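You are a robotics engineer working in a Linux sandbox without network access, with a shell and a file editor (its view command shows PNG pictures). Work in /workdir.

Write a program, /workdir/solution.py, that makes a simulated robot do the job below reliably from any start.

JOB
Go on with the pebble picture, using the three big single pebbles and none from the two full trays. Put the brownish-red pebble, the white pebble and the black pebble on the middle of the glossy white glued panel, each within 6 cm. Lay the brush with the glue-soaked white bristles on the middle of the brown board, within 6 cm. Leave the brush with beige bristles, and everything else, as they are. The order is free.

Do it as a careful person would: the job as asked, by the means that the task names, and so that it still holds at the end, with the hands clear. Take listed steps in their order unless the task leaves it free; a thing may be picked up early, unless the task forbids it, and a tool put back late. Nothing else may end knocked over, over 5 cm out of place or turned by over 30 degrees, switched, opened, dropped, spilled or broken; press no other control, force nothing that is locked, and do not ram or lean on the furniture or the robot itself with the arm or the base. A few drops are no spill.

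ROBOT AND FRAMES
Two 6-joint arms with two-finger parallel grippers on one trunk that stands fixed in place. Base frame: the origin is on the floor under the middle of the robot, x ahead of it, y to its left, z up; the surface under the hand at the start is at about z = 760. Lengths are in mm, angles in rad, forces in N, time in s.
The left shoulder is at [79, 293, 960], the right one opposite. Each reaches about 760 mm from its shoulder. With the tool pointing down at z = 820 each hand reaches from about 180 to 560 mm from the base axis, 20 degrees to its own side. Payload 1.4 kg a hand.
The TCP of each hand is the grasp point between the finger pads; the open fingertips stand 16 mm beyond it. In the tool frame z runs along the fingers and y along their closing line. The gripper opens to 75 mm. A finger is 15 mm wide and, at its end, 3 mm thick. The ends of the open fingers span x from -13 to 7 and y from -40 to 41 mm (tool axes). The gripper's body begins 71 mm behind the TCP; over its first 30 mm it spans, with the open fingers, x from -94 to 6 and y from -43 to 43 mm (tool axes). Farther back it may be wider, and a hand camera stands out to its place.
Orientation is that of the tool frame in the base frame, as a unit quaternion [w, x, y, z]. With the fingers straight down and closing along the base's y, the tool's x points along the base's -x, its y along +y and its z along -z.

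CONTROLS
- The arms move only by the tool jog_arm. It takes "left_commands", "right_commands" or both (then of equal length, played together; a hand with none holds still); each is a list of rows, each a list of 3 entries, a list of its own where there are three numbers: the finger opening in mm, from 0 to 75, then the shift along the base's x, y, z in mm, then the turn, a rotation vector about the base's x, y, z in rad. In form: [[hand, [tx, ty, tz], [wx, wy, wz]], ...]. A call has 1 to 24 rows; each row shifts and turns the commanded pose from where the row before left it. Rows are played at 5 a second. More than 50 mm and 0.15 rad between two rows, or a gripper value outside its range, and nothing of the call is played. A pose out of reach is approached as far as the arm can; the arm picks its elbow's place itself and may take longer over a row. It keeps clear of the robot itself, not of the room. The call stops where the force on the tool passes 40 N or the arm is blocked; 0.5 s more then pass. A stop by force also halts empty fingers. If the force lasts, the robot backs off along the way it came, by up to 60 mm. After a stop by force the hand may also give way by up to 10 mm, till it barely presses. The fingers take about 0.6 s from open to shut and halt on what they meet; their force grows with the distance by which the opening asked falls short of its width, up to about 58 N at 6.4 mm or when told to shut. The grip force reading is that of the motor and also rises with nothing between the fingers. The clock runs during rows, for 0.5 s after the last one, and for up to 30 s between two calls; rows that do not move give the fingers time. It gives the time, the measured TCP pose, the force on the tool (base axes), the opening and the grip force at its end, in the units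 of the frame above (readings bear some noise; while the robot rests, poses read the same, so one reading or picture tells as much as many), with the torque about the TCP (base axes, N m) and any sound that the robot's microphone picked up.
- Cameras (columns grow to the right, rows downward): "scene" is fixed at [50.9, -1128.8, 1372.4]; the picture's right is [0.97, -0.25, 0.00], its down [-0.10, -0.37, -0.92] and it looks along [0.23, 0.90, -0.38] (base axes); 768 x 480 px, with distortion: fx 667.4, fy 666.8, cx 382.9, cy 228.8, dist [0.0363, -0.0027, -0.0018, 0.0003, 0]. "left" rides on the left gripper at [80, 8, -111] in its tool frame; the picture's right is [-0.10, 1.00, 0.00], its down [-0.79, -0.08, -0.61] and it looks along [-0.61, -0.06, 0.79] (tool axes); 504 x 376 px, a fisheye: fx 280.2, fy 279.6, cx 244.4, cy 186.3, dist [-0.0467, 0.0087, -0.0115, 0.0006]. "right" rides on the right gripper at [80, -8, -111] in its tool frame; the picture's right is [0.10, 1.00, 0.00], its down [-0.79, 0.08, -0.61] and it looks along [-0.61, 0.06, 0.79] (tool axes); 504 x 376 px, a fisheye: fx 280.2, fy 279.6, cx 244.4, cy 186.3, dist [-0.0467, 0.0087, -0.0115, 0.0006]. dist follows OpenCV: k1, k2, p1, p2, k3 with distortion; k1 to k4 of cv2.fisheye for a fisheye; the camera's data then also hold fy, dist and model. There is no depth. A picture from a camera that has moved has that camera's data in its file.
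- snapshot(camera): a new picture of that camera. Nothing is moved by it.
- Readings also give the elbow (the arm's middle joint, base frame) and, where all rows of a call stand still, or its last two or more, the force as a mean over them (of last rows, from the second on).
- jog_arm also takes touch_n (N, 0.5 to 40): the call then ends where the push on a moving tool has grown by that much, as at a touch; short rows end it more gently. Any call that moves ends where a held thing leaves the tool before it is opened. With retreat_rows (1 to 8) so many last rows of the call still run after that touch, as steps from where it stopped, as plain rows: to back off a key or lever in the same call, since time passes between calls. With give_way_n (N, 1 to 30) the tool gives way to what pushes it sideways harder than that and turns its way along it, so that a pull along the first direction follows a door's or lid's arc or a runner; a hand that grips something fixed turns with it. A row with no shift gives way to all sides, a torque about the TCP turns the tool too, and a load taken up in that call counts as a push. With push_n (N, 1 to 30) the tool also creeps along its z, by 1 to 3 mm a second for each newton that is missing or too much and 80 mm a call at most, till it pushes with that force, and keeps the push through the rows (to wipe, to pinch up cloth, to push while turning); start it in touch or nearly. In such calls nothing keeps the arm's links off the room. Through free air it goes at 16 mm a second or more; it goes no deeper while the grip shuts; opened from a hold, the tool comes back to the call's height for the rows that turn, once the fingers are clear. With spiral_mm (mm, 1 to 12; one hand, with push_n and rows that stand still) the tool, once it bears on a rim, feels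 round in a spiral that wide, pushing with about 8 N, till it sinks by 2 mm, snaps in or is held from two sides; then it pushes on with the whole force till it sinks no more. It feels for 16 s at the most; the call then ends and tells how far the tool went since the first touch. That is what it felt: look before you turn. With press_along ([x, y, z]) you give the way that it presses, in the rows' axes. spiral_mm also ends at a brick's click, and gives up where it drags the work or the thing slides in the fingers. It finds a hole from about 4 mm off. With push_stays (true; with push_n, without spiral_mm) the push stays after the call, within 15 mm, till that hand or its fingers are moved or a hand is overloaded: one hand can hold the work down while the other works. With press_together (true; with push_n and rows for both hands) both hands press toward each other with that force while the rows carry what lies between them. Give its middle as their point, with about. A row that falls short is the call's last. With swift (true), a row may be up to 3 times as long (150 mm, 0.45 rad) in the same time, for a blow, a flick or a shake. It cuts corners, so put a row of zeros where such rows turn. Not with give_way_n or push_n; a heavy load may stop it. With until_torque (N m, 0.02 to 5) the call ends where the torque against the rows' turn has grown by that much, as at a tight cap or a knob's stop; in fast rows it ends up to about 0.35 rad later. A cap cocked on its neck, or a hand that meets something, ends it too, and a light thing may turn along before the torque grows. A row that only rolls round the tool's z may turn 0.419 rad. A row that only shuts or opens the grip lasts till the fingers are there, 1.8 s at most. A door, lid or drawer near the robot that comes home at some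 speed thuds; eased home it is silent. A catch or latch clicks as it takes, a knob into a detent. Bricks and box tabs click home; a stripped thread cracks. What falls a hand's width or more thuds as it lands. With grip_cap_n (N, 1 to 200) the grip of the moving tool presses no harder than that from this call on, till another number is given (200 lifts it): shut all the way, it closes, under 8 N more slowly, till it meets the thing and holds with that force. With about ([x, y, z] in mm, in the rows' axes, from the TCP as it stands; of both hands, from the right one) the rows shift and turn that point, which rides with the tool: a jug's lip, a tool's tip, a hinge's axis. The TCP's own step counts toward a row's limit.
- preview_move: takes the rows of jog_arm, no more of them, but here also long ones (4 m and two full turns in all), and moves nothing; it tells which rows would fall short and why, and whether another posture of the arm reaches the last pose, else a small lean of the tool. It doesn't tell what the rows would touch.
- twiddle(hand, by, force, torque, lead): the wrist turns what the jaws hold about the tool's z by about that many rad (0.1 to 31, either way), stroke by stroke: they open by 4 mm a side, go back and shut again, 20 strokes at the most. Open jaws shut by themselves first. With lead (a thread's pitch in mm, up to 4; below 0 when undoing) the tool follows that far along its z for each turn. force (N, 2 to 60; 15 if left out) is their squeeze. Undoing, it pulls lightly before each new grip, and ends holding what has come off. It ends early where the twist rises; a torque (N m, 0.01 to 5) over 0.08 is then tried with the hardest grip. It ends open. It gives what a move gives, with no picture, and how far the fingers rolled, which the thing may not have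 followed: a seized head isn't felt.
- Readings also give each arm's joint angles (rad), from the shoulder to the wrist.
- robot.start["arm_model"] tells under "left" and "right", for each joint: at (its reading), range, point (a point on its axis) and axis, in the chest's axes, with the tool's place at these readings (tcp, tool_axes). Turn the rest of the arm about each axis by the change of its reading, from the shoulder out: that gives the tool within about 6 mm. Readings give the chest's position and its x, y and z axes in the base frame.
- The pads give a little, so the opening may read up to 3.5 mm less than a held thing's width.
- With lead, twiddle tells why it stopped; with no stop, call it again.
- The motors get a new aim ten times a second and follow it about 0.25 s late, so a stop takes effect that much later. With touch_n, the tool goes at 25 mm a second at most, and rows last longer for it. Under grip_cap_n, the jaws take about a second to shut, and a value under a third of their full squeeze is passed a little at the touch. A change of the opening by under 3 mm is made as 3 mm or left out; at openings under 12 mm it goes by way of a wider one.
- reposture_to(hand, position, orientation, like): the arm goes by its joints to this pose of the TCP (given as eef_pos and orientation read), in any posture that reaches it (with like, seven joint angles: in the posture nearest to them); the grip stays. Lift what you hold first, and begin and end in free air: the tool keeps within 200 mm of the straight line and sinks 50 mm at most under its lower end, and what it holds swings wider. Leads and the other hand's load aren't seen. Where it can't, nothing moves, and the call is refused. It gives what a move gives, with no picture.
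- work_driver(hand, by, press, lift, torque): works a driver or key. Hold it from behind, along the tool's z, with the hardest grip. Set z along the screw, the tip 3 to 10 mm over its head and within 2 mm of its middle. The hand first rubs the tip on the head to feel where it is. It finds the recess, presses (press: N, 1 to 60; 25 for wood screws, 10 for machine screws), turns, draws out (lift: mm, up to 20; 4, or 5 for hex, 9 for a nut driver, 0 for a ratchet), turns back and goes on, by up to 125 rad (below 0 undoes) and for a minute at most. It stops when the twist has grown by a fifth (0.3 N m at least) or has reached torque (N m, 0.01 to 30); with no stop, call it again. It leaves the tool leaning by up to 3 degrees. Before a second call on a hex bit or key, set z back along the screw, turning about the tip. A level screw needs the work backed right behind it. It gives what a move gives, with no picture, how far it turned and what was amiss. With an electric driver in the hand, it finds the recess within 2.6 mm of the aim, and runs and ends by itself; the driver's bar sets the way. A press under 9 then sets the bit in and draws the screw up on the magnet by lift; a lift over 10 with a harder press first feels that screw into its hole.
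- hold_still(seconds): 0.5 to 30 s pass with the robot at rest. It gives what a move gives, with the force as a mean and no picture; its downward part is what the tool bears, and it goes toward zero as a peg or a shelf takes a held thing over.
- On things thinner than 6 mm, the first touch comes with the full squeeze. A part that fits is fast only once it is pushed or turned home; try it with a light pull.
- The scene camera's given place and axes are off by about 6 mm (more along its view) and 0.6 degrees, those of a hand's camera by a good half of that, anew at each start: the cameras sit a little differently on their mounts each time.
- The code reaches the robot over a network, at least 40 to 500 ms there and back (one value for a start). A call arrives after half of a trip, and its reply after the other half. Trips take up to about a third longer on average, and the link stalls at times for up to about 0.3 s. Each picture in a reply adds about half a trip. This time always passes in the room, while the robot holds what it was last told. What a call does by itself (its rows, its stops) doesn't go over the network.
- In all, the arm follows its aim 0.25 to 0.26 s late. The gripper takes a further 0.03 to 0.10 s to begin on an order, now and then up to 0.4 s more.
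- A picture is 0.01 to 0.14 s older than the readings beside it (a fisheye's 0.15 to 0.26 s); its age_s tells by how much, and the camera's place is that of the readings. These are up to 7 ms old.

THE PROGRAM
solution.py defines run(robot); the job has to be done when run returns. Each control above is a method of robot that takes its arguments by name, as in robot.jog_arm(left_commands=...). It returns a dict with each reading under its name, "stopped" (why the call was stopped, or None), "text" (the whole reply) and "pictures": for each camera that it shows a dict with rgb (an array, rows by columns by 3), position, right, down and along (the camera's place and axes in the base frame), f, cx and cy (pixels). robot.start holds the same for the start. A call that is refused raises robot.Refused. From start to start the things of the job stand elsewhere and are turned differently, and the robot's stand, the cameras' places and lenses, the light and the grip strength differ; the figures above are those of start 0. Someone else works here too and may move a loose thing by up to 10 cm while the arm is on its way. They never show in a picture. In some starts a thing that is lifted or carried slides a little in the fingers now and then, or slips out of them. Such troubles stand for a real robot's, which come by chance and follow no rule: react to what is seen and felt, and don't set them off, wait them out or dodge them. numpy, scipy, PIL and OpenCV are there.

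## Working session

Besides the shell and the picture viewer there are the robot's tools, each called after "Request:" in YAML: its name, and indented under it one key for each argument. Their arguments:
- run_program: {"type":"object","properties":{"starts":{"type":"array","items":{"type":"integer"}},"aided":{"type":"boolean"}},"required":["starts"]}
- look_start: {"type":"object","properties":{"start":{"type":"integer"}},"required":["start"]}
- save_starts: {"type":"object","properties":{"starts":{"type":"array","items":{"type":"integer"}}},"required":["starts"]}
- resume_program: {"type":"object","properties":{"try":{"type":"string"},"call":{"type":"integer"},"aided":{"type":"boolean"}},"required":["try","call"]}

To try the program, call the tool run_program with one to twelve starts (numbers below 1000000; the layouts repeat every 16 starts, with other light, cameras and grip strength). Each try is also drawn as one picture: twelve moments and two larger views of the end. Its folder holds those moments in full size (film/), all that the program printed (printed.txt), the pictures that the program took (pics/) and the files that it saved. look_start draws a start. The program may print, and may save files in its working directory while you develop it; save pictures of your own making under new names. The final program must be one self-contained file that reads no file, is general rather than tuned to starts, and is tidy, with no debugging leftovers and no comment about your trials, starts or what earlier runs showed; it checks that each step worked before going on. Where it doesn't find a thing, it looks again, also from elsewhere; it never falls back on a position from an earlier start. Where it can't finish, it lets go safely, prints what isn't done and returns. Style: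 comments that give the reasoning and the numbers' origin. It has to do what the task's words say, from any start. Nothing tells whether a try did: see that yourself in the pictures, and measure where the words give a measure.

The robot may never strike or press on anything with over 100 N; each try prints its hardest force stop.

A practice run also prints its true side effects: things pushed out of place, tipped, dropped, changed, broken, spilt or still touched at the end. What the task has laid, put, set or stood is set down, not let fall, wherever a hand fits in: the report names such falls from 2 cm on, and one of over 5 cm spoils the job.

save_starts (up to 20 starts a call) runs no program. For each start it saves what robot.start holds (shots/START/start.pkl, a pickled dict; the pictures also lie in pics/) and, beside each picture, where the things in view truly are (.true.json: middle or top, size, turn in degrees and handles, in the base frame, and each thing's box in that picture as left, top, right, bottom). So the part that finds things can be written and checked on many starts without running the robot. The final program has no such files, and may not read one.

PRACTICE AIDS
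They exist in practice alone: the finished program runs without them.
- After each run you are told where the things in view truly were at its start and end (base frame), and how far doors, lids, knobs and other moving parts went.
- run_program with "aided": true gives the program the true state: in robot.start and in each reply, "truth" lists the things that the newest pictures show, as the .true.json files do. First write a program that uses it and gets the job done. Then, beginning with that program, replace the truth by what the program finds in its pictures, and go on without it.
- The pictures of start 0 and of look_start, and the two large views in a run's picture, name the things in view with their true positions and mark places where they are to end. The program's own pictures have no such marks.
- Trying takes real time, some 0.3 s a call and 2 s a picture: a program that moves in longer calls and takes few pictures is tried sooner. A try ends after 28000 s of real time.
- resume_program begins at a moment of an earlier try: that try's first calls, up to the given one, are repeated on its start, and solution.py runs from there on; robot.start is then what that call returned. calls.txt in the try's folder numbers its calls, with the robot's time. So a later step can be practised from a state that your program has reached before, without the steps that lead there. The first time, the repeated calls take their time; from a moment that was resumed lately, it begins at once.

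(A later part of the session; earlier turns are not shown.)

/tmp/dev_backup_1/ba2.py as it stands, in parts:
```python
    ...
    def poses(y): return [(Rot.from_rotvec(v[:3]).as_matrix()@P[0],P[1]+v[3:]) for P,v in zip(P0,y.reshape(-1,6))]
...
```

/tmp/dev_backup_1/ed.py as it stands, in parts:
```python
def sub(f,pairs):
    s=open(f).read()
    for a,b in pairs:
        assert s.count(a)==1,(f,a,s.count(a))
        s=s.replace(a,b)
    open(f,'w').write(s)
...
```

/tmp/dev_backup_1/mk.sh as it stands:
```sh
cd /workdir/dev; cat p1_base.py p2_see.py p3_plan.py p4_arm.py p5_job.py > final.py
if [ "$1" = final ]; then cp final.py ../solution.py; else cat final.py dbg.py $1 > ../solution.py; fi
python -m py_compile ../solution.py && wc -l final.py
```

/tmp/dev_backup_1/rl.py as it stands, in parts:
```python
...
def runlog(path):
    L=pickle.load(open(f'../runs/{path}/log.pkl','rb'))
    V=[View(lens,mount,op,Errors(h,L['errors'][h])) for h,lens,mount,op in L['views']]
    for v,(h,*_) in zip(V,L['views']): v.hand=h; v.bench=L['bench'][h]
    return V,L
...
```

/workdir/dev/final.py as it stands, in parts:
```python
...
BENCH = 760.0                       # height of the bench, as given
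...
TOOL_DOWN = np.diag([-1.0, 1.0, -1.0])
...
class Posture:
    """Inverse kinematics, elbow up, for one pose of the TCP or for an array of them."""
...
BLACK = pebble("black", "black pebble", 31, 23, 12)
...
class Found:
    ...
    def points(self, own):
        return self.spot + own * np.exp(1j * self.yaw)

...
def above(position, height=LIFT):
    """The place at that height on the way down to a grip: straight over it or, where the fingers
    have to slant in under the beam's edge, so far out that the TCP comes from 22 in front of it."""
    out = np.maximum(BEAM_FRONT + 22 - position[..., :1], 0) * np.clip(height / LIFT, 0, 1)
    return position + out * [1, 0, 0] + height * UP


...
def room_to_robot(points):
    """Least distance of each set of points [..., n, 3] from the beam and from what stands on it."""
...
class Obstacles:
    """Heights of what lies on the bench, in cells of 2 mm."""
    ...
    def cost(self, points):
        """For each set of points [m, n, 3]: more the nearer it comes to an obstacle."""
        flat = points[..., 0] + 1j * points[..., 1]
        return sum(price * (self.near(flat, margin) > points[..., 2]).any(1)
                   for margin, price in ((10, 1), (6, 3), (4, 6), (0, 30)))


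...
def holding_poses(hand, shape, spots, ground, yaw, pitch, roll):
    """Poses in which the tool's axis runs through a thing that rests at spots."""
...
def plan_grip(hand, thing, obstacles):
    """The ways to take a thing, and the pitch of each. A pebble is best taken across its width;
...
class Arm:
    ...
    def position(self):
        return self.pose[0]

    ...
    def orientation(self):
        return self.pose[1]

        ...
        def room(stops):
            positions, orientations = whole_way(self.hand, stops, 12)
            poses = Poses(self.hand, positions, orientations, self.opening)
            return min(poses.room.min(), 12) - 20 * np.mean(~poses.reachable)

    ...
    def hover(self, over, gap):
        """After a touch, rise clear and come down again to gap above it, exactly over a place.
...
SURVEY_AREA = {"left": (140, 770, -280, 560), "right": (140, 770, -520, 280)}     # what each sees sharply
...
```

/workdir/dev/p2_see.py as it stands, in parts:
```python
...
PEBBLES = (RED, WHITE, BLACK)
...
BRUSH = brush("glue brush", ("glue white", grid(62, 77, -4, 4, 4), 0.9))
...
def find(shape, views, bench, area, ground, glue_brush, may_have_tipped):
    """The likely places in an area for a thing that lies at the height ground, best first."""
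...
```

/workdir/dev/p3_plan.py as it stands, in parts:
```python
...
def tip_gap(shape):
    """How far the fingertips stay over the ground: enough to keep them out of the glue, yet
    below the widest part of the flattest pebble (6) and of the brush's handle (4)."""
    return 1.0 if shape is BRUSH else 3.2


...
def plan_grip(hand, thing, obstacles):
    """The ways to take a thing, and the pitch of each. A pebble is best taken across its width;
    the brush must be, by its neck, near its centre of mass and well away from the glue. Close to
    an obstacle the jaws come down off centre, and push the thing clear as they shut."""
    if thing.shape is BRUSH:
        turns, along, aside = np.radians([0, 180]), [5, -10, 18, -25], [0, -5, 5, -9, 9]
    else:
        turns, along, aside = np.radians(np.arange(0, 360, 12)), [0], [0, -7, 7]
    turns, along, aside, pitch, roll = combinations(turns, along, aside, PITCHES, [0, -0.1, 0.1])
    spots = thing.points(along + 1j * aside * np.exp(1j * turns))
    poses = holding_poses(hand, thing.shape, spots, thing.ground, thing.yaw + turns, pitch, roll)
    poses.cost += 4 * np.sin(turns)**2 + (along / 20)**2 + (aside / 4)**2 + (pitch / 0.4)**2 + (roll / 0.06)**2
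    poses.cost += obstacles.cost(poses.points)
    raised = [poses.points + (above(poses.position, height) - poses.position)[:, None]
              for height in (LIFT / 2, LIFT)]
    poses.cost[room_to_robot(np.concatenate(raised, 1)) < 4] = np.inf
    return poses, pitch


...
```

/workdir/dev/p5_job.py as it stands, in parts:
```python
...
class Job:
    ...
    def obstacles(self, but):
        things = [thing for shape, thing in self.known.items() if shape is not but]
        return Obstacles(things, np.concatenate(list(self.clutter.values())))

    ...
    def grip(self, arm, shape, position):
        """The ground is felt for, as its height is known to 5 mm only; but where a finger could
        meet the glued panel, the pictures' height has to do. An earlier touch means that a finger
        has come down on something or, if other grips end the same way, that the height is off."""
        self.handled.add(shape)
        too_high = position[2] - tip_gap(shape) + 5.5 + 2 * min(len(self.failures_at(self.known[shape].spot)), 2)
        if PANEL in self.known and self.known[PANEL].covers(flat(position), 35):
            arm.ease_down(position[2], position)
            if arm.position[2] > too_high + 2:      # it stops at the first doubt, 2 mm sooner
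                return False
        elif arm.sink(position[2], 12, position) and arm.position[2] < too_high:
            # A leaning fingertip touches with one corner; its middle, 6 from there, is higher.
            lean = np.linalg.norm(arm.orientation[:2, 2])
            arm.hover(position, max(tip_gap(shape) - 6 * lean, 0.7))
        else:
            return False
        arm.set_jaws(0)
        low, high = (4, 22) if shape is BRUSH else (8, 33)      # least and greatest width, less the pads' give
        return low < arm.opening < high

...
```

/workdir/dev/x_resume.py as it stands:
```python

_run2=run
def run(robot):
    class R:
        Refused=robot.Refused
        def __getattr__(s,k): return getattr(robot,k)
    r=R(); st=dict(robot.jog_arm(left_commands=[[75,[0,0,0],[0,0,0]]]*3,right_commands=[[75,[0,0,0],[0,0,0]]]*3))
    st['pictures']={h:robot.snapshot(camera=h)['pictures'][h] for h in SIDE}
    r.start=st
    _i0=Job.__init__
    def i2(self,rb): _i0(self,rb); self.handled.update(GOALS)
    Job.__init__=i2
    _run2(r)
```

```bash
cd /workdir/runs/027_start1010; grep -n "" log.txt | sed -n 1,400p | cut -c1-170 | awk '/MOVE black/{f=1} f' | head -130
```

```text
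55: 461.9 # 50 MOVE black pebble
56: 461.9 # 50 INSPECT  glued panel 
57: 487.6 # 51     r move err [4.6 -0.4 -1.4] n 1 -> True [408.7 -145.5 916.7] (30 9 0) op 74.9 gf 0 lead [-4.7 0.4 1.4]
58: 487.6 # 53     look 14
59: 487.6 # 53   find glued panel [14] 760.0 (480-101j) => 476.1 -98.7 yaw 45  score 0.87
60: 487.6 # 53 INSPECT  black pebble 
61: 497.2 # 55     r move err [4.9 1.4 2.9] n 2 -> True [195.7 -171.1 882.2] (150 16 0) op 74.9 gf 0 lead [-4.9 -1.3 -2.9]
62: 497.2 # 57     look 15
63: 497.2 # 57   find black pebble [15] 760.0 (164-157j) => 161.2 -155.5 yaw -6  score 0.79
64: 500.9 # 59     r set_jaws 48.0 n 2 -> None [193.9 -171.2 881.7] (150 16 0) op 47.9 gf 0 lead [-3.1 -1.2 -2.4]
65: 500.9 # 60     r can_come_down err [25.5 -14.6 99.7] n 1 -> True [193.9 -171.2 881.7] (150 16 0) op 47.9 gf 0 lead [-3.1 -1.2 -2.4]
66: 500.9 # 60 TAKE  black pebble  
67: 503.1 # 61     r move err [-0.4 0.9 0.7] n 1 -> True [221.6 -170.3 882.4] (150 16 0) op 47.9 gf 0 lead [0.4 -0.9 -0.7]
68: 512.7 # 63     r move err [2.5 1.0 4.1] n 2 -> True [224.5 -155.6 818.1] (6 -24 6) op 47.9 gf 0 lead [-2.4 -1.0 -4.2]
69: 514.2 # 64     r move err [1.5 -1.9 0.7] n 1 -> True [185.5 -158.6 814.7] (4 -25 5) op 47.9 gf 0 lead [-1.5 2.0 -0.8]
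70: 514.2 # 66     look 16
71: 514.2 # 66   find black pebble [16] 760.0 (161-156j) => 199.8 -143.1 yaw 13 EDGE score 0.31
72: 517.5 # 68     r set_jaws 61.9 n 2 -> None [185.4 -158.6 814.8] (4 -25 5) op 61.6 gf 0 lead [-1.4 2.0 -0.9]
73: 519.5 # 69     r move err [-0.1 -1.1 -1.0] n 1 -> True [185.3 -159.7 849.8] (4 -25 5) op 61.6 gf 0 lead [0.1 1.1 1.0]
74: 519.5 # 69 TAKE FAILED
75: 519.5 # 69 MOVE black pebble
76: 519.5 # 69 INSPECT  glued panel 
77: 522.2 # 71     r set_jaws 75.0 n 2 -> None [186.1 -159.1 851.3] (4 -25 6) op 74.9 gf 0 lead [-0.7 0.5 -0.5]
78: 523.8 # 72     r move err [-0.0 2.0 2.9] n 1 -> True [222.0 -157.0 854.2] (5 -24 6) op 74.9 gf 0 lead [0.1 -2.0 -2.8]
79: 527.3 # 73     r move err [-1.3 2.3 3.5] n 1 -> True [398.8 -140.3 921.6] (30 7 0) op 74.9 gf 0 lead [1.4 -2.3 -3.6]
80: 528.9 # 74     r move err [2.5 1.9 2.5] n 1 -> True [402.6 -140.7 920.6] (30 8 0) op 74.9 gf 0 lead [-2.4 -1.9 -2.6]
81: 528.9 # 76     look 17
82: 528.9 # 76   find glued panel [17] 760.0 (476-99j) => 476.8 -100.9 yaw 45  score 0.86
83: 528.9 # 76 INSPECT  black pebble 
84: 538.4 # 78     r move err [5.4 1.0 2.3] n 2 -> True [193.2 -169.9 881.6] (149 16 0) op 74.9 gf 0 lead [-5.3 -1.0 -2.3]
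85: 538.4 # 80     look 18
86: 538.4 # 80   find black pebble [18] 760.0 (161-156j) => 161.9 -155.6 yaw -6  score 0.79
87: 541.9 # 82     r set_jaws 48.0 n 2 -> None [191.6 -169.1 882.1] (150 16 -1) op 47.9 gf 0 lead [-3.7 -1.7 -2.8]
88: 541.9 # 83     r can_come_down err [22.4 -12.4 100.2] n 1 -> True [191.6 -169.1 882.1] (150 16 -1) op 47.9 gf 0 lead [-3.7 -1.7 -2.8]
89: 541.9 # 83 TAKE  black pebble  
90: 544.2 # 84     r move err [0.4 0.7 0.3] n 1 -> True [222.4 -168.4 882.5] (150 16 0) op 47.9 gf 0 lead [-0.4 -0.7 -0.4]
91: 553.8 # 86     r move err [2.7 1.1 3.8] n 2 -> True [224.7 -155.6 817.7] (6 -24 6) op 47.9 gf 0 lead [-2.6 -1.1 -3.9]
92: 555.3 # 87     r move err [1.7 -1.7 0.6] n 1 -> True [185.7 -158.4 814.6] (5 -25 5) op 47.9 gf 0 lead [-1.7 1.7 -0.7]
93: 555.3 # 89     look 19
94: 555.3 # 89   find black pebble [19] 760.0 (162-156j) => 200.6 -141.1 yaw 24 EDGE score 0.38
95: 569.0 #102     r sink dz -3.1 n 13 -> True [169.8 -156.4 778.9] (5 -24 6) op 47.9 gf 1 lead [-4.9 0.6 -10.8]
96: 580.6 #113     r relax  n 1 -> None [168.9 -157.3 779.4] (5 -24 6) op 47.9 gf 0 lead [-3.1 0.5 -2.6]
97: 580.6 #113     r hover err [-0.3 -0.6 -2.6] n 11 -> None [168.9 -157.3 779.4] (5 -24 6) op 47.9 gf 0 lead [-3.1 0.5 -2.6]
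98: 583.6 #114      stop right stopped in row 1 (right hand): the held thing left the tool; the commanded pose is now the measured one
99: 584.5 #115     r set_jaws 0 n 2 -> None [167.9 -155.5 785.0] (4 -25 6) op 0.0 gf 39 lead [0.0 0.0 0.1]
100: 587.1 #117     r set_jaws 34 n 2 -> None [168.0 -155.5 785.0] (4 -25 6) op 33.8 gf 0 lead [-0.1 0.0 0.1]
101: 589.0 #118     r move err [-2.1 1.5 -2.6] n 1 -> True [181.9 -154.0 818.4] (4 -26 6) op 33.8 gf 0 lead [2.0 -1.6 2.6]
102: 589.0 #118 TAKE FAILED
103: 589.0 #118 MOVE black pebble
104: 589.0 #118 INSPECT  glued panel 
105: 591.9 #120     r set_jaws 75.0 n 2 -> None [183.2 -154.1 819.1] (4 -25 6) op 74.9 gf 0 lead [0.8 -1.4 1.9]
106: 593.5 #121     r move err [-0.1 3.0 0.5] n 1 -> True [221.9 -151.2 819.6] (5 -25 7) op 74.9 gf 0 lead [0.1 -3.0 -0.5]
107: 597.1 #122     r move err [-2.4 0.9 -5.1] n 1 -> True [398.5 -143.9 913.0] (30 7 0) op 74.9 gf 0 lead [2.3 -1.0 5.0]
108: 598.7 #123     r move err [0.4 1.4 -3.1] n 1 -> True [401.3 -143.4 914.9] (30 8 0) op 74.9 gf 0 lead [-0.5 -1.5 3.1]
109: 598.7 #125     look 20
110: 598.7 #125   find glued panel [20] 760.0 (477-101j) => 477.0 -101.4 yaw 44  score 0.83
111: 598.7 #125 INSPECT  black pebble 
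112: 608.5 #127     r move err [2.7 2.3 0.1] n 2 -> True [179.2 -158.6 882.6] (159 9 0) op 74.9 gf 0 lead [-2.6 -2.2 -0.1]
113: 608.5 #129     look 21
114: 608.5 #129   find black pebble [21] 760.0 (162-156j) => 157.7 -153.6 yaw 173  score 0.72
115: 612.2 #131     r set_jaws 48.0 n 2 -> None [178.5 -158.0 882.5] (160 9 0) op 47.9 gf 0 lead [-1.9 -2.8 0.0]
116: 612.2 #131 MOVE black pebble
117: 612.2 #131 MOVE black pebble
118: 612.2 #131 SURVEY left 
119: 622.5 #133     r move err [-0.4 2.3 -1.5] n 2 -> True [299.6 -397.7 978.5] (1 0 0) op 47.9 gf 0 lead [0.4 -2.3 1.5]
120: 627.3 #134     l move err [0.5 1.5 -0.1] n 1 -> True [275.5 376.5 959.9] (-89 1 0) op 74.9 gf 0 lead [-0.4 -1.5 0.2]
121: 627.3 #136     look 22
122: 630.5 #137     l move err [-4.4 2.3 -1.2] n 1 -> True [270.6 217.3 958.8] (-91 0 -1) op 74.9 gf 0 lead [4.4 -2.3 1.3]
123: 630.5 #139     look 23
124: 633.7 #140     l move err [-2.4 1.9 -0.6] n 1 -> True [262.6 66.9 939.4] (-90 0 1) op 74.9 gf 0 lead [2.3 -1.8 0.7]
125: 633.7 #142     look 24
126: 639.4 #143     l move err [0.7 -0.8 -2.2] n 1 -> True [305.7 174.2 952.8] (0 -1 0) op 74.9 gf 0 lead [-0.7 0.9 2.2]
127: 639.4 #145     look 25
128: 642.4 #146     l move err [-4.8 -0.6 2.5] n 1 -> True [400.2 174.4 867.5] (0 0 0) op 74.9 gf 0 lead [4.8 0.6 -2.5]
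129: 642.4 #148     look 26
130: 648.2 #149     l move err [-0.6 -1.8 -5.6] n 1 -> True [444.4 213.2 859.4] (-97 0 -1) op 74.9 gf 0 lead [0.5 1.8 5.6]
131: 648.2 #151     look 27
132: 653.8 #152     l move err [-1.3 0.2 -4.8] n 1 -> True [463.7 165.2 850.2] (-23 17 0) op 74.9 gf 0 lead [1.1 -0.2 4.8]
133: 653.8 #154     look 28
134: 653.8 #154   find black pebble [22, 23, 24, 25, 26, 27, 28] 760.0 None => 740.0 204.2 yaw -10  score 0.58
135: 653.8 #154 SURVEY right 
136: 658.0 #155     l move err [-2.7 0.7 -8.2] n 1 -> True [461.0 165.9 871.8] (-23 16 0) op 74.9 gf 0 lead [2.5 -0.6 8.2]
137: 661.6 #156     l move err [-0.5 -2.7 -5.0] n 1 -> True [299.5 397.3 975.0] (0 0 0) op 74.9 gf 0 lead [0.3 2.6 5.1]
138: 663.7 #158     r set_jaws 75.0 n 2 -> None [300.2 -398.3 979.1] (0 0 1) op 74.9 gf 0 lead [-0.2 -1.7 0.9]
139: 668.5 #159     r move err [2.2 0.1 -0.5] n 1 -> True [277.2 -374.9 959.5] (89 0 0) op 74.9 gf 0 lead [-2.3 -0.1 0.5]
140: 668.5 #161     look 29
141: 671.7 #162     r move err [-2.7 -0.7 -2.7] n 1 -> True [272.3 -215.7 957.3] (91 0 1) op 74.9 gf 0 lead [2.7 0.7 2.7]
142: 671.7 #164     look 30
143: 674.9 #165     r move err [0.2 -1.4 0.3] n 1 -> True [265.2 -66.4 940.3] (90 0 0) op 74.9 gf 0 lead [-0.2 1.4 -0.2]
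144: 674.9 #167     look 31
145: 680.5 #168     r move err [2.9 3.0 -2.5] n 1 -> True [307.9 -172.0 952.5] (0 0 0) op 74.9 gf 0 lead [-2.9 -3.0 2.5]
146: 680.5 #170     look 32
147: 683.5 #171     r move err [-2.4 1.4 1.5] n 1 -> True [402.6 -173.6 866.5] (-1 0 0) op 74.9 gf 0 lead [2.4 -1.4 -1.4]
148: 683.5 #173     look 33
149: 689.4 #174     r move err [0.8 2.5 -5.2] n 1 -> True [445.8 -212.5 859.8] (97 0 1) op 74.9 gf 0 lead [-0.9 -2.5 5.1]
150: 689.4 #176     look 34
151: 695.0 #177     r move err [-0.2 0.4 -4.9] n 1 -> True [464.8 -164.6 850.1] (23 16 0) op 74.9 gf 0 lead [0.2 -0.4 4.9]
152: 695.0 #179     look 35
153: 695.0 #179   find black pebble [29, 30, 31, 32, 33, 34, 35] 760.0 None => 732.5 35.8 yaw 166 (157 -155 0.60)  score 0.67
154: 695.0 #179 MOVE glue brush
155: 700.6 #180     r move err [-1.3 -0.2 -7.8] n 1 -> True [463.4 -164.9 872.2] (23 16 0) op 74.9 gf 0 lead [1.1 0.2 7.8]
156: 704.2 #181     r move err [1.4 3.3 -4.2] n 1 -> True [301.4 -396.7 975.8] (0 1 0) op 74.9 gf 0 lead [-1.5 -3.2 4.2]
157: 704.2 #181 INSPECT  brown board 
158: 707.7 #182     l move err [-1.9 2.1 1.4] n 1 -> True [463.8 200.2 923.3] (-20 9 0) op 74.9 gf 0 lead [1.8 -2.0 -1.4]
159: 707.7 #184     look 36
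160: 707.7 #184   find brown board [36] 760.0 (555+166j) => 547.3 168.7 yaw 169  score 0.91
161: 707.7 #184 INSPECT  glue brush 
162: 714.0 #185     l move err [0.9 -1.2 -1.5] n 1 -> True [246.9 187.8 902.6] (-99 0 0) op 74.9 gf 0 lead [-0.9 1.2 1.5]
163: 714.0 #187     look 37
164: 714.0 #187   find glue brush [37] 760.0 (241+162j) => 239.3 163.1 yaw 249  score 0.94
165: 718.5 #189     l set_jaws 38.0 n 2 -> None [246.7 188.3 902.9] (-100 0 0) op 37.6 gf 0 lead [-0.7 0.7 1.2]
166: 718.5 #190     l can_come_down err [7.9 26.6 124.6] n 1 -> True [246.7 188.3 902.9] (-100 0 0) op 37.6 gf 0 lead [-0.7 0.7 1.2]
167: 718.5 #190 TAKE  glue brush  
168: 721.2 #191     l move err [1.1 -1.0 2.4] n 1 -> True [239.9 160.8 812.7] (-111 15 1) op 37.6 gf 0 lead [-1.1 1.0 -2.5]
169: 721.2 #193     look 38
170: 721.2 #193   find glue brush [38] 760.0 (239+163j) => 236.6 163.3 yaw 249  score 0.93
171: 733.4 #204     l sink dz -0.2 n 11 -> True [236.5 162.5 778.1] (-110 15 1) op 37.6 gf 0 lead [-2.3 -0.4 -7.9]
172: 740.2 #210     l relax  n 1 -> None [236.8 161.3 779.2] (-111 16 1) op 37.6 gf 0 lead [-2.1 0.2 -0.8]
173: 740.2 #210     l hover err [0.7 -0.6 0.9] n 6 -> None [236.8 161.3 779.2] (-111 16 1) op 37.6 gf 0 lead [-2.1 0.2 -0.8]
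174: 743.1 #212     l set_jaws 0 n 2 -> None [236.2 160.8 778.9] (-111 16 1) op 14.4 gf 28 lead [-1.6 0.7 -0.4]
175: 745.1 #213     l move err [-3.5 2.5 -5.1] n 1 -> True [232.6 164.4 809.2] (-110 15 -1) op 14.4 gf 28 lead [3.4 -2.4 5.1]
176: 745.1 #213 DELIVER  glue brush  
177: 745.1 #213 CARRY  glue brush  
178: 750.1 #214     l move err [-1.5 -2.5 1.7] n 1 -> True [542.4 167.1 820.0] (-16 17 0) op 14.4 gf 28 lead [1.4 2.6 -1.6]
179: 755.9 #220     l sink dz 7.9 n 6 -> False [544.3 167.4 794.2] (-16 17 0) op 14.1 gf 27 lead [-0.4 2.2 -5.2]
180: 761.5 #225     l relax  n 1 -> None [545.4 167.4 787.3] (-16 17 0) op 14.1 gf 28 lead [-1.5 2.2 -2.6]
181: 761.5 #225     l ease_down dz 1.0 n 11 -> None [545.4 167.4 787.3] (-16 17 0) op 14.1 gf 28 lead [-1.5 2.2 -2.6]
182: 761.5 #225     TRACE 30.9/-3.9 27.5/-5.5 22.6/-5.6 17.3/-5.3 13.0/-6.0 7.9/-5.2 7.0/-6.3 4.8/-6.1 3.4/-6.7 0.9/-6.2
183: 763.7 #227     l set_jaws 34 n 2 -> None [545.0 168.1 786.5] (-15 17 0) op 34.2 gf 0 lead [-1.1 1.5 -1.8]
184: 765.6 #228     l move err [-4.6 0.6 -11.2] n 1 -> True [540.4 168.7 811.3] (-15 16 0) op 34.2 gf 0 lead [4.4 -0.5 11.2]
```

View /workdir/runs/027_start1010/film.png

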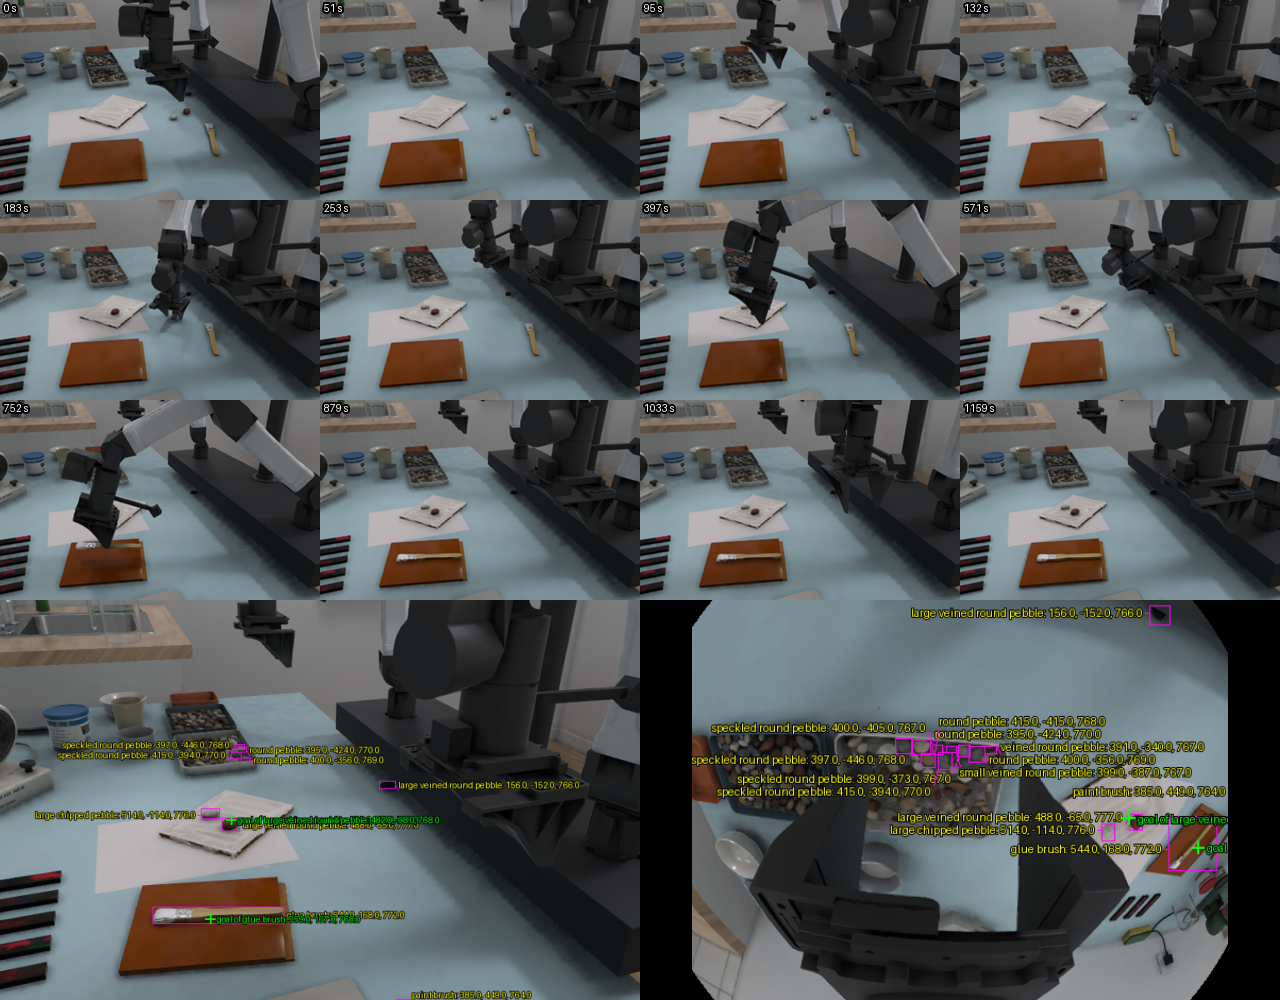

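```bash
cd /workdir/dev; export OMP_NUM_THREADS=1; cat > d24.py <<'P'
exec(open('final.py').read())
ob=Obstacles([],np.array([700+0j]))
for hand,spot,yaw in [('right',162-155.6j,-6),('right',157-154j,-6),('right',182-146j,53),('right',172-146j,53),('right',172-146j,90),('right',172-46j,0),('right',172-300j,0)]:
    th=Found(BLACK,spot,np.radians(yaw),1)
    P,pitch=plan_grip(hand,th,ob)
    arm=Posture(hand,P.position,P.orientation)
    print(hand,spot,yaw,np.isfinite(P.cost).sum())
    for i in np.argsort(P.cost)[:6]:
        y,p,r=Rotation.from_matrix(P.orientation[i]@TOOL_DOWN).as_euler('ZYX',degrees=True)
        print('   cost %.1f room %.1f yaw %d pitch %d roll %d'%(P.cost[i],P.room[i],y,round(-p),round(r)),P.position[i].round(1),'flex %.2f swing %.2f roll %.2f stretch %d'%(arm.flex[i],arm.swing[i],arm.roll[i],arm.stretch[i]))
P
python d24.py
```

```text
right (162-155.6j) -6 6
   cost 7.9 room 5.9 yaw -6 pitch -24 roll -6 [ 169.3 -154.6  782. ] flex 0.76 swing 0.19 roll -0.65 stretch 274
   cost 8.1 room 5.9 yaw 6 pitch -24 roll 6 [ 169.3 -156.6  782. ] flex 0.69 swing 0.27 roll -0.43 stretch 263
   cost 10.7 room 6.4 yaw -6 pitch -24 roll -6 [ 170.  -147.6  782. ] flex 0.76 swing 0.20 roll -0.67 stretch 278
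   cost 10.9 room 6.4 yaw 6 pitch -24 roll 6 [ 170.  -163.6  782. ] flex 0.69 swing 0.26 roll -0.41 stretch 261
   cost 11.5 room 5.2 yaw -6 pitch -24 roll -6 [ 168.5 -161.6  782. ] flex 0.75 swing 0.18 roll -0.63 stretch 269
   cost 11.7 room 5.2 yaw 6 pitch -24 roll 6 [ 168.5 -149.6  782. ] flex 0.69 swing 0.28 roll -0.46 stretch 266
right (157-154j) -6 0
   cost inf room 0.9 yaw -6 pitch -24 roll 0 [ 163.1 -154.6  779.9] flex 0.66 swing 0.26 roll -0.63 stretch 255
   cost inf room 0.9 yaw -6 pitch -24 roll -6 [ 164.3 -153.   782. ] flex 0.75 swing 0.19 roll -0.67 stretch 270
   cost inf room 1.0 yaw -6 pitch -24 roll 6 [ 163.9 -156.5  782. ] flex 0.61 swing 0.32 roll -0.58 stretch 242
   cost inf room -4.0 yaw -6 pitch -16 roll 0 [ 161.  -154.4  780. ] flex 0.56 swing 0.18 roll -0.71 stretch 231
   cost inf room -4.7 yaw -6 pitch -16 roll -6 [ 161.8 -152.8  782.2] flex 0.65 swing 0.12 roll -0.75 stretch 248
   cost inf room -5.0 yaw -6 pitch -16 roll 6 [ 161.4 -156.2  782.2] flex 0.50 swing 0.25 roll -0.66 stretch 217
right (182-146j) 53 122
   cost 2.6 room 15.7 yaw 17 pitch -24 roll 0 [ 187.9 -144.2  779.9] flex 0.83 swing 0.15 roll -0.35 stretch 306
   cost 2.7 room 18.9 yaw 4 pitch -16 roll 0 [ 186.  -145.7  780. ] flex 0.66 swing 0.15 roll -0.54 stretch 268
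   cost 2.7 room 14.3 yaw 4 pitch -8 roll 0 [ 183.9 -145.8  779.7] flex 0.54 swing 0.08 roll -0.61 stretch 242
   cost 3.2 room 11.1 yaw 17 pitch -16 roll 0 [ 185.8 -144.8  780. ] flex 0.69 swing 0.11 roll -0.40 stretch 279
   cost 3.3 room 22.5 yaw 4 pitch -24 roll 0 [ 188.1 -145.5  779.9] flex 0.78 swing 0.20 roll -0.48 stretch 294
   cost 3.5 room 17.6 yaw -6 pitch -16 roll 0 [ 186.  -146.5  780. ] flex 0.61 swing 0.18 roll -0.69 stretch 255
right (172-146j) 53 48
   cost 3.8 room 13.8 yaw 4 pitch -24 roll 0 [ 178.1 -145.5  779.9] flex 0.76 swing 0.21 roll -0.50 stretch 286
   cost 5.0 room 12.4 yaw -6 pitch -24 roll 0 [ 178.1 -146.8  779.9] flex 0.70 swing 0.26 roll -0.63 stretch 270
   cost 5.0 room 9.0 yaw 4 pitch -16 roll 0 [ 176.  -145.7  780. ] flex 0.64 swing 0.15 roll -0.57 stretch 260
   cost 6.5 room 7.6 yaw -6 pitch -16 roll 0 [ 176.  -146.5  780. ] flex 0.59 swing 0.19 roll -0.71 stretch 247
   cost 6.7 room 13.4 yaw 4 pitch -24 roll 6 [ 179.2 -147.1  782. ] flex 0.71 swing 0.28 roll -0.46 stretch 275
   cost 6.7 room 14.4 yaw 4 pitch -24 roll 0 [ 178.8 -152.4  779.9] flex 0.75 swing 0.20 roll -0.48 stretch 283
right (172-146j) 90 48
   cost 5.7 room 13.1 yaw 5 pitch -24 roll 0 [ 178.1 -145.4  779.9] flex 0.76 swing 0.21 roll -0.49 stretch 287
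   cost 5.7 room 13.1 yaw -5 pitch -24 roll 0 [ 178.1 -146.6  779.9] flex 0.70 swing 0.25 roll -0.62 stretch 272
   cost 7.1 room 8.3 yaw 5 pitch -16 roll 0 [ 176.  -145.6  780. ] flex 0.64 swing 0.15 roll -0.55 stretch 261
   cost 7.1 room 8.3 yaw -5 pitch -16 roll 0 [ 176.  -146.4  780. ] flex 0.59 swing 0.18 roll -0.70 stretch 248
   cost 8.5 room 12.9 yaw 5 pitch -24 roll 6 [ 179.3 -147.   782. ] flex 0.71 swing 0.28 roll -0.44 stretch 277
   cost 8.6 room 12.9 yaw -5 pitch -24 roll -6 [ 179.3 -145.   782. ] flex 0.79 swing 0.19 roll -0.66 stretch 287
right (172-46j) 0 22
   cost 1.2 room 16.8 yaw 0 pitch -24 roll 0 [178.2 -46.  779.9] flex 0.82 swing 0.31 roll -0.80 stretch 342
   cost 4.0 room 16.0 yaw 0 pitch -24 roll 6 [179.1 -47.8 782. ] flex 0.72 swing 0.37 roll -0.78 stretch 324
   cost 4.2 room 16.8 yaw 0 pitch -24 roll 0 [178.2 -53.  779.9] flex 0.81 swing 0.30 roll -0.78 stretch 337
   cost 4.3 room 14.3 yaw 0 pitch -24 roll -6 [179.1 -44.2 782. ] flex 0.93 swing 0.25 roll -0.81 stretch 361
   cost 4.3 room 15.7 yaw 0 pitch -24 roll 0 [178.2 -39.  779.9] flex 0.83 swing 0.31 roll -0.81 stretch 347
   cost 5.8 room 10.1 yaw 12 pitch -24 roll 6 [179.3 -46.2 782. ] flex 0.83 swing 0.33 roll -0.61 stretch 347
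right (172-300j) 0 15
   cost 1.1 room 16.8 yaw 0 pitch -24 roll 0 [ 178.2 -300.   779.9] flex 0.70 swing 0.00 roll 0.00 stretch 237
   cost 4.0 room 15.7 yaw 0 pitch -24 roll -6 [ 179.1 -298.2  782. ] flex 0.72 swing -0.07 roll -0.07 stretch 239
   cost 4.0 room 15.7 yaw 0 pitch -24 roll 6 [ 179.1 -301.8  782. ] flex 0.72 swing 0.07 roll 0.07 stretch 239
   cost 4.4 room 15.2 yaw 0 pitch -24 roll 0 [ 178.2 -293.   779.9] flex 0.70 swing 0.01 roll -0.03 stretch 237
   cost 4.4 room 15.2 yaw 0 pitch -24 roll 0 [ 178.2 -307.   779.9] flex 0.70 swing -0.01 roll 0.03 stretch 237
   cost 5.8 room 10.1 yaw 12 pitch -24 roll 6 [ 179.3 -300.2  782. ] flex 0.72 swing 0.02 roll 0.17 stretch 240
```

```bash
cd /workdir/dev; export OMP_NUM_THREADS=1; cat > d25.py <<'P'
exec(open('final.py').read())
for x in (157,162,167):
  for pit in (-24,-30):
    P=holding_poses('right',BLACK,np.array([x-155j]),BENCH,np.radians([-6]),np.radians([pit]),np.array([0.]))
    r=[room_to_robot(P.points+(above(P.position,h)-P.position)[:,None]) for h in (0,8,16,24,32)]
    print(x,pit,P.position.round(1),P.reachable,P.room,np.round(r,1).ravel(),P.points[0,:,2].round(1)[:42].reshape(6,7)[4])
P
python d25.py
```

```text
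157 -24 [[ 163.1 -155.6  779.9]] [ True] [0.85861472] [0.9 3.2 4.3 5.3 6.3] [792.6 792.3 792.1 791.8 791.5 791.2 790.9]
157 -30 [[ 164.8 -155.8  779.6]] [ True] [2.20037375] [2.2 3.4 5.1 5.6 5.2] [786.5 785.3 784.1 782.9 781.7 780.5 779.3]
162 -24 [[ 168.1 -155.6  779.9]] [ True] [3.19946569] [3.2 4.3 6.1 6.6 6.3] [792.6 792.3 792.1 791.8 791.5 791.2 790.9]
162 -30 [[ 169.8 -155.8  779.6]] [ True] [6.86857355] [6.9 6.  6.  6.9 5.2] [786.5 785.3 784.1 782.9 781.7 780.5 779.3]
167 -24 [[ 173.1 -155.6  779.9]] [ True] [8.12758358] [8.1 7.3 7.6 7.8 6.3] [792.6 792.3 792.1 791.8 791.5 791.2 790.9]
167 -30 [[ 174.8 -155.8  779.6]] [ True] [11.81156046] [11.8  9.3  7.7  7.4  5.2] [786.5 785.3 784.1 782.9 781.7 780.5 779.3]
```

```bash
cd /workdir/dev; export OMP_NUM_THREADS=1
python - <<'P'
from ed import *
sub('p3_plan.py',[("""        turns, along, aside = np.radians(np.arange(0, 360, 12)), [0], [0, -7, 7]
""","""        # The last turn has the jaws shut along the beam, which is how they come nearest to it.
        turns, along, aside = np.r_[np.radians(np.arange(0, 360, 12)), -thing.yaw], [0], [0, -7, 7]
"""),
("""    poses.cost += 4 * np.sin(turns)**2 + (along / 20)**2 + (aside / 4)**2 + (pitch / 0.4)**2 + (roll / 0.06)**2
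    poses.cost += obstacles.cost(poses.points)
""","""    # Pitch and roll both raise a fingertip towards the thing's widest part, over which it slips off.
    poses.cost += (abs(pitch) / 0.4 + abs(roll) / 0.06)**2
    poses.cost += 4 * np.sin(turns)**2 + (along / 20)**2 + (aside / 4)**2 + obstacles.cost(poses.points)
""")])
sub('p5_job.py',[("""            # A leaning fingertip touches with one corner; its middle, 6 from there, is higher.
            lean = np.linalg.norm(arm.orientation[:2, 2])
            arm.hover(position, max(tip_gap(shape) - 6 * lean, 0.7))
""","""            # A leaning hand touches with one corner of one fingertip. The middle of the other
            # one grips 6 along the tool's x and 35 along its y from there, and so is higher.
            higher = abs(arm.orientation[2, :2]) @ [6, 35]
            arm.hover(position, max(tip_gap(shape) - higher, 0.7))
""")])
P
bash mk.sh x_resume.py; python d24.py | grep -A2 "^right"
```

```text
1328 final.py
right (162-155.6j) -6 15
   cost 4.4 room 7.1 yaw 0 pitch -24 roll 0 [ 168.2 -155.6  779.9] flex 0.71 swing 0.23 roll -0.55 stretch 266
   cost 7.5 room 7.1 yaw 0 pitch -24 roll 0 [ 168.2 -162.6  779.9] flex 0.70 swing 0.22 roll -0.53 stretch 263
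--
right (157-154j) -6 0
   cost inf room 0.9 yaw -6 pitch -24 roll 0 [ 163.1 -154.6  779.9] flex 0.66 swing 0.26 roll -0.63 stretch 255
   cost inf room 0.9 yaw -6 pitch -24 roll -6 [ 164.3 -153.   782. ] flex 0.75 swing 0.19 roll -0.67 stretch 270
--
right (182-146j) 53 158
   cost 2.6 room 15.7 yaw 17 pitch -24 roll 0 [ 187.9 -144.2  779.9] flex 0.83 swing 0.15 roll -0.35 stretch 306
   cost 2.7 room 17.6 yaw 0 pitch -8 roll 0 [ 183.9 -146.   779.7] flex 0.52 swing 0.09 roll -0.67 stretch 239
--
right (172-146j) 53 75
   cost 3.7 room 16.8 yaw 0 pitch -24 roll 0 [ 178.2 -146.   779.9] flex 0.73 swing 0.23 roll -0.56 stretch 280
   cost 3.8 room 13.8 yaw 4 pitch -24 roll 0 [ 178.1 -145.5  779.9] flex 0.76 swing 0.21 roll -0.50 stretch 286
--
right (172-146j) 90 75
   cost 5.1 room 16.8 yaw 0 pitch -24 roll 0 [ 178.2 -146.   779.9] flex 0.73 swing 0.23 roll -0.56 stretch 280
   cost 5.4 room 12.3 yaw 0 pitch -16 roll 0 [ 176. -146.  780.] flex 0.62 swing 0.17 roll -0.63 stretch 255
--
right (172-46j) 0 33
   cost 1.2 room 16.8 yaw 0 pitch -24 roll 0 [178.2 -46.  779.9] flex 0.82 swing 0.31 roll -0.80 stretch 342
   cost 1.2 room 16.8 yaw 0 pitch -24 roll 0 [178.2 -46.  779.9] flex 0.82 swing 0.31 roll -0.80 stretch 342
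--
right (172-300j) 0 24
   cost 1.1 room 16.8 yaw 0 pitch -24 roll 0 [ 178.2 -300.   779.9] flex 0.70 swing 0.00 roll 0.00 stretch 237
   cost 1.1 room 16.8 yaw 0 pitch -24 roll 0 [ 178.2 -300.   779.9] flex 0.70 swing 0.00 roll 0.00 stretch 237
```

Request:
resume_program:
  try: "026_start1010"
  call: 262

```text
start 1010: the program ran to its end; ended at 701 s after 220 calls; force stops 0; side effects: none; picture: runs/028_start1010/film.png
truly, at the start (base frame, mm): large veined round pebble middle [250.0, -9.0, 768.0], turned -140.0 degrees; glued panel top [482.0, -98.0, 768.0], turned 135.0 degrees; large chipped pebble middle [305.0, 12.0, 767.0], turned -134.0 degrees; large veined round pebble middle [182.0, -146.0, 766.0], turned 53.0 degrees; glue brush middle [241.0, 160.0, 764.0], turned -110.0 degrees; brown board top [559.0, 167.0, 768.0], turned -101.0 degrees; painted board middle [554.0, 168.0, 764.0], turned -101.0 degrees; glued panel middle [484.0, -100.0, 764.0], turned 135.0 degrees; veined round pebble middle [391.0, -340.0, 767.0], turned 66.0 degrees; chipped pebble middle [406.0, -340.0, 768.0], turned 111.0 degrees; paper sheet middle [550.0, -50.0, 760.0], its own corners [[402.0, 55.0, 760.0], [401.0, -155.0, 760.0], [698.0, -155.0, 761.0], [699.0, 55.0, 760.0]], 100% lying open; large angular pebble middle [429.0, -341.0, 771.0], turned -136.0 degrees; round pebble middle [400.0, -356.0, 769.0], turned -29.0 degrees; bare panel middle [515.0, 400.0, 764.0], turned -88.0 degrees; paint brush middle [385.0, 449.0, 764.0], turned 88.0 degrees; veined angular pebble middle [418.0, -364.0, 767.0], turned 40.0 degrees
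truly, at the end (base frame, mm): large veined round pebble middle [488.0, -65.0, 777.0], turned -162.0 degrees; glued panel top [482.0, -98.0, 768.0], turned 135.0 degrees; large chipped pebble middle [514.0, -114.0, 776.0], turned -158.0 degrees; large veined round pebble middle [461.0, -109.0, 774.0], turned 30.0 degrees; glue brush middle [542.0, 169.0, 772.0], turned -15.0 degrees; brown board top [559.0, 167.0, 768.0], turned -101.0 degrees; round pebble middle [395.0, -424.0, 770.0], turned 125.0 degrees; small veined round pebble middle [399.0, -387.0, 767.0], turned -80.0 degrees; speckled round pebble middle [400.0, -405.0, 767.0], turned 147.0 degrees; speckled round pebble middle [399.0, -373.0, 767.0], turned -142.0 degrees; round pebble middle [400.0, -356.0, 769.0], turned -29.0 degrees; speckled round pebble middle [397.0, -446.0, 768.0], turned -159.0 degrees; veined round pebble middle [391.0, -340.0, 767.0], turned 66.0 degrees; paint brush middle [385.0, 449.0, 764.0], turned 88.0 degrees; speckled round pebble middle [415.0, -394.0, 770.0], turned -163.0 degrees; round pebble middle [415.0, -415.0, 768.0], turned -149.0 degrees
s:l s:r takefail:black peb m:black m:black m:glue  t=701
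```

```bash
cd /workdir/dev; export OMP_NUM_THREADS=1; cat rl.py; cat > d26.py <<'P'
exec(open('rl.py').read())
import os,sys
for d in sorted(sum([glob.glob('../runs/'+p) for p in sys.argv[1:]],[])):
    V,L=runlog(os.path.basename(d)); out=[]
    for vs in [V[:7],V[7:14]]:
        ar=SURVEY_AREA[vs[0].hand]
        for sh in PEBBLES+(BRUSH,):
            c=find(sh,vs,vs[0].bench,ar,BENCH,None,True)
            if not c: continue
            c=[c[0]]+[x for x in c[1:] if abs(x.spot-c[0].spot)>30 and x.score>.5][:2]
            if len(c)>1 or .5<c[0].score<.75: out.append('%s %s'%(vs[0].hand[0],sh.name[:3])+''.join('(%d %d %.2f%s)'%(x.spot.real,x.spot.imag,x.score,'E'*x.on_edge) for x in c))
    print(d[8:],*out,flush=True)
P
time python d26.py '019*' '022*' '023*' '026*'
```

```text
# helpers to replay a run's log
import pickle, glob, sys, re
exec(open('p1_base.py').read()+open('p2_see.py').read()+open('p3_plan.py').read())
def runlog(path):
    L=pickle.load(open(f'../runs/{path}/log.pkl','rb'))
    V=[View(lens,mount,op,Errors(h,L['errors'][h])) for h,lens,mount,op in L['views']]
    for v,(h,*_) in zip(V,L['views']): v.hand=h; v.bench=L['bench'][h]
    return V,L
def show(chart,gain=1):
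    c=chart.colour; 
    g=c[...,0]-(c[...,1]-c[...,2])/3; r=g+c[...,1]; b=g-c[...,2]
    return np.clip(np.exp(np.dstack([b,g,r])+np.log([150,140,120]))*gain,0,255).astype(np.uint8)Traceback (most recent call last):
  File "/workdir/dev/d26.py", line 6, in <module>
    ar=SURVEY_AREA[vs[0].hand]
       ^^^^^^^^^^^
NameError: name 'SURVEY_AREA' is not defined

real	0m0.918s
user	0m0.639s
sys	0m0.149s
```

```bash
cd /workdir/dev; export OMP_NUM_THREADS=1; sed -i "s/+open('p3_plan.py').read())/+open('p3_plan.py').read()+open('p4_arm.py').read()+open('p5_job.py').read())/" rl.py; time python d26.py '019*' '022*' '023*' '026*'
```

```text
019_start151 l whi(250 115 0.93)(650 401 0.58E) l bla(275 -55 0.95)(396 -269 0.61E)(662 473 0.60E) r whi(252 115 0.91E)(283 220 0.79)(286 217 0.53E) r bla(274 -53 0.95)(740 233 0.70)(577 -431 0.66E)
019_start152 l whi(252 50 0.79)(587 457 0.50E) l bla(717 511 0.66E)(742 203 0.51E) l glu(327 172 0.87)(384 407 0.69)(383 402 0.67E) r whi(252 47 0.88)(525 -97 0.52E) r bla(263 -290 0.93)(742 192 0.60)(606 -447 0.56E)
019_start160 l whi(227 85 0.93)(485 -129 0.57E) l bla(241 -164 0.95)(745 160 0.71)(749 157 0.51E) r bla(239 -170 0.95)(739 135 0.51)
019_start161 l bla(240 -176 0.94)(740 155 0.57) r bla(243 -175 0.96)(743 141 0.57)(595 -505 0.52E)
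019_start162 l whi(303 13 0.93)(667 436 0.56) l bla(176 -145 0.86E)(674 465 0.68E)(746 203 0.54) r bla(181 -147 0.92)(741 189 0.71)(742 194 0.63E)
019_start163 r bla(227 -121 0.95)(602 -447 0.55E)(740 188 0.54)
022_start165 l whi(257 72 0.94)(513 -47 0.56E)(475 508 0.51) r whi(257 72 0.89E)(513 -50 0.56E) r bla(391 -227 0.93)(628 -418 0.58E)(693 -492 0.55)
022_start166 r whi(232 113 0.92)(622 -60 0.51E) r bla(265 -200 0.95)(578 -477 0.53E)(743 185 0.52)
022_start168 l whi(251 52 0.92)(522 -97 0.62E) l bla(673 411 0.58E)(694 481 0.52E) r whi(253 50 0.92)(525 -98 0.52E) r bla(262 -290 0.95)(742 191 0.57)(587 -457 0.56E)
022_start170 l bla(359 -260 0.91)(662 419 0.63E) r whi(202 -15 0.90)(670 -154 0.54E)(592 -38 0.53E) r bla(356 -257 0.93)(581 -464 0.61E)(741 195 0.54)
022_start171 l whi(258 139 0.90)(425 455 0.53)(410 -128 0.52E) l bla(203 -248 0.90)(670 468 0.62E)(697 494 0.55E) r bla(202 -252 0.95)(584 -460 0.52E)(740 193 0.51E)
022_start173 l bla(215 -87 0.93)(675 517 0.64E)(664 471 0.64E) l glu(275 297 0.89)(306 265 0.56) r whi(344 -13 0.92)(544 -122 0.59E) r bla(216 -92 0.91)(612 -400 0.56E)(585 -422 0.51E)
023_start169 l bla(253 -45 0.94)(405 -260 0.53E) r whi(287 116 0.88)(555 -58 0.52E) r bla(251 -47 0.95)(736 242 0.57)(741 244 0.55E)
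023_start172 l whi(354 8 0.92)(653 434 0.56E) l bla(244 -193 0.93)(664 417 0.59E) r bla(244 -197 0.95)(739 185 0.57)(577 -482 0.54E) r glu(210 227 0.67)
023_start174 l whi(327 90 0.90)(663 337 0.52E) l bla(274 -221 0.94)(670 465 0.68E)(702 501 0.56E) r bla(274 -223 0.95)(578 -471 0.55E)
023_start175 r bla(412 -282 0.95)(642 -502 0.55E)
023_start177 l whi(339 17 0.90)(656 401 0.56E)(421 404 0.54E) l bla(240 -176 0.94)(743 154 0.52)(697 375 0.50E) r bla(245 -177 0.96)(742 137 0.58)(742 -8 0.51)
023_start180 l whi(372 -36 0.90E)(684 -50 0.55E)
026_start1010 l whi(302 13 0.93)(693 335 0.54E)(442 -77 0.51E) l bla(177 -143 0.88)(742 205 0.60E)(741 204 0.55) r whi(303 9 0.91)(444 -77 0.60E) r bla(182 -148 0.89)(737 188 0.72)(580 -480 0.57E)
026_start1026 l bla(176 -144 0.91)(674 412 0.56E)(745 202 0.54) r whi(303 9 0.93)(443 -78 0.55E) r bla(181 -147 0.93)(591 -449 0.61E)(578 -482 0.60E)
026_start1042 l bla(178 -144 0.89)(745 205 0.61E)(744 203 0.53) r whi(302 10 0.93)(442 -77 0.57E) r bla(180 -147 0.91)(742 195 0.68E)(740 190 0.67)
real	5m26.347s
user	5m29.866s
sys	0m13.893s
```

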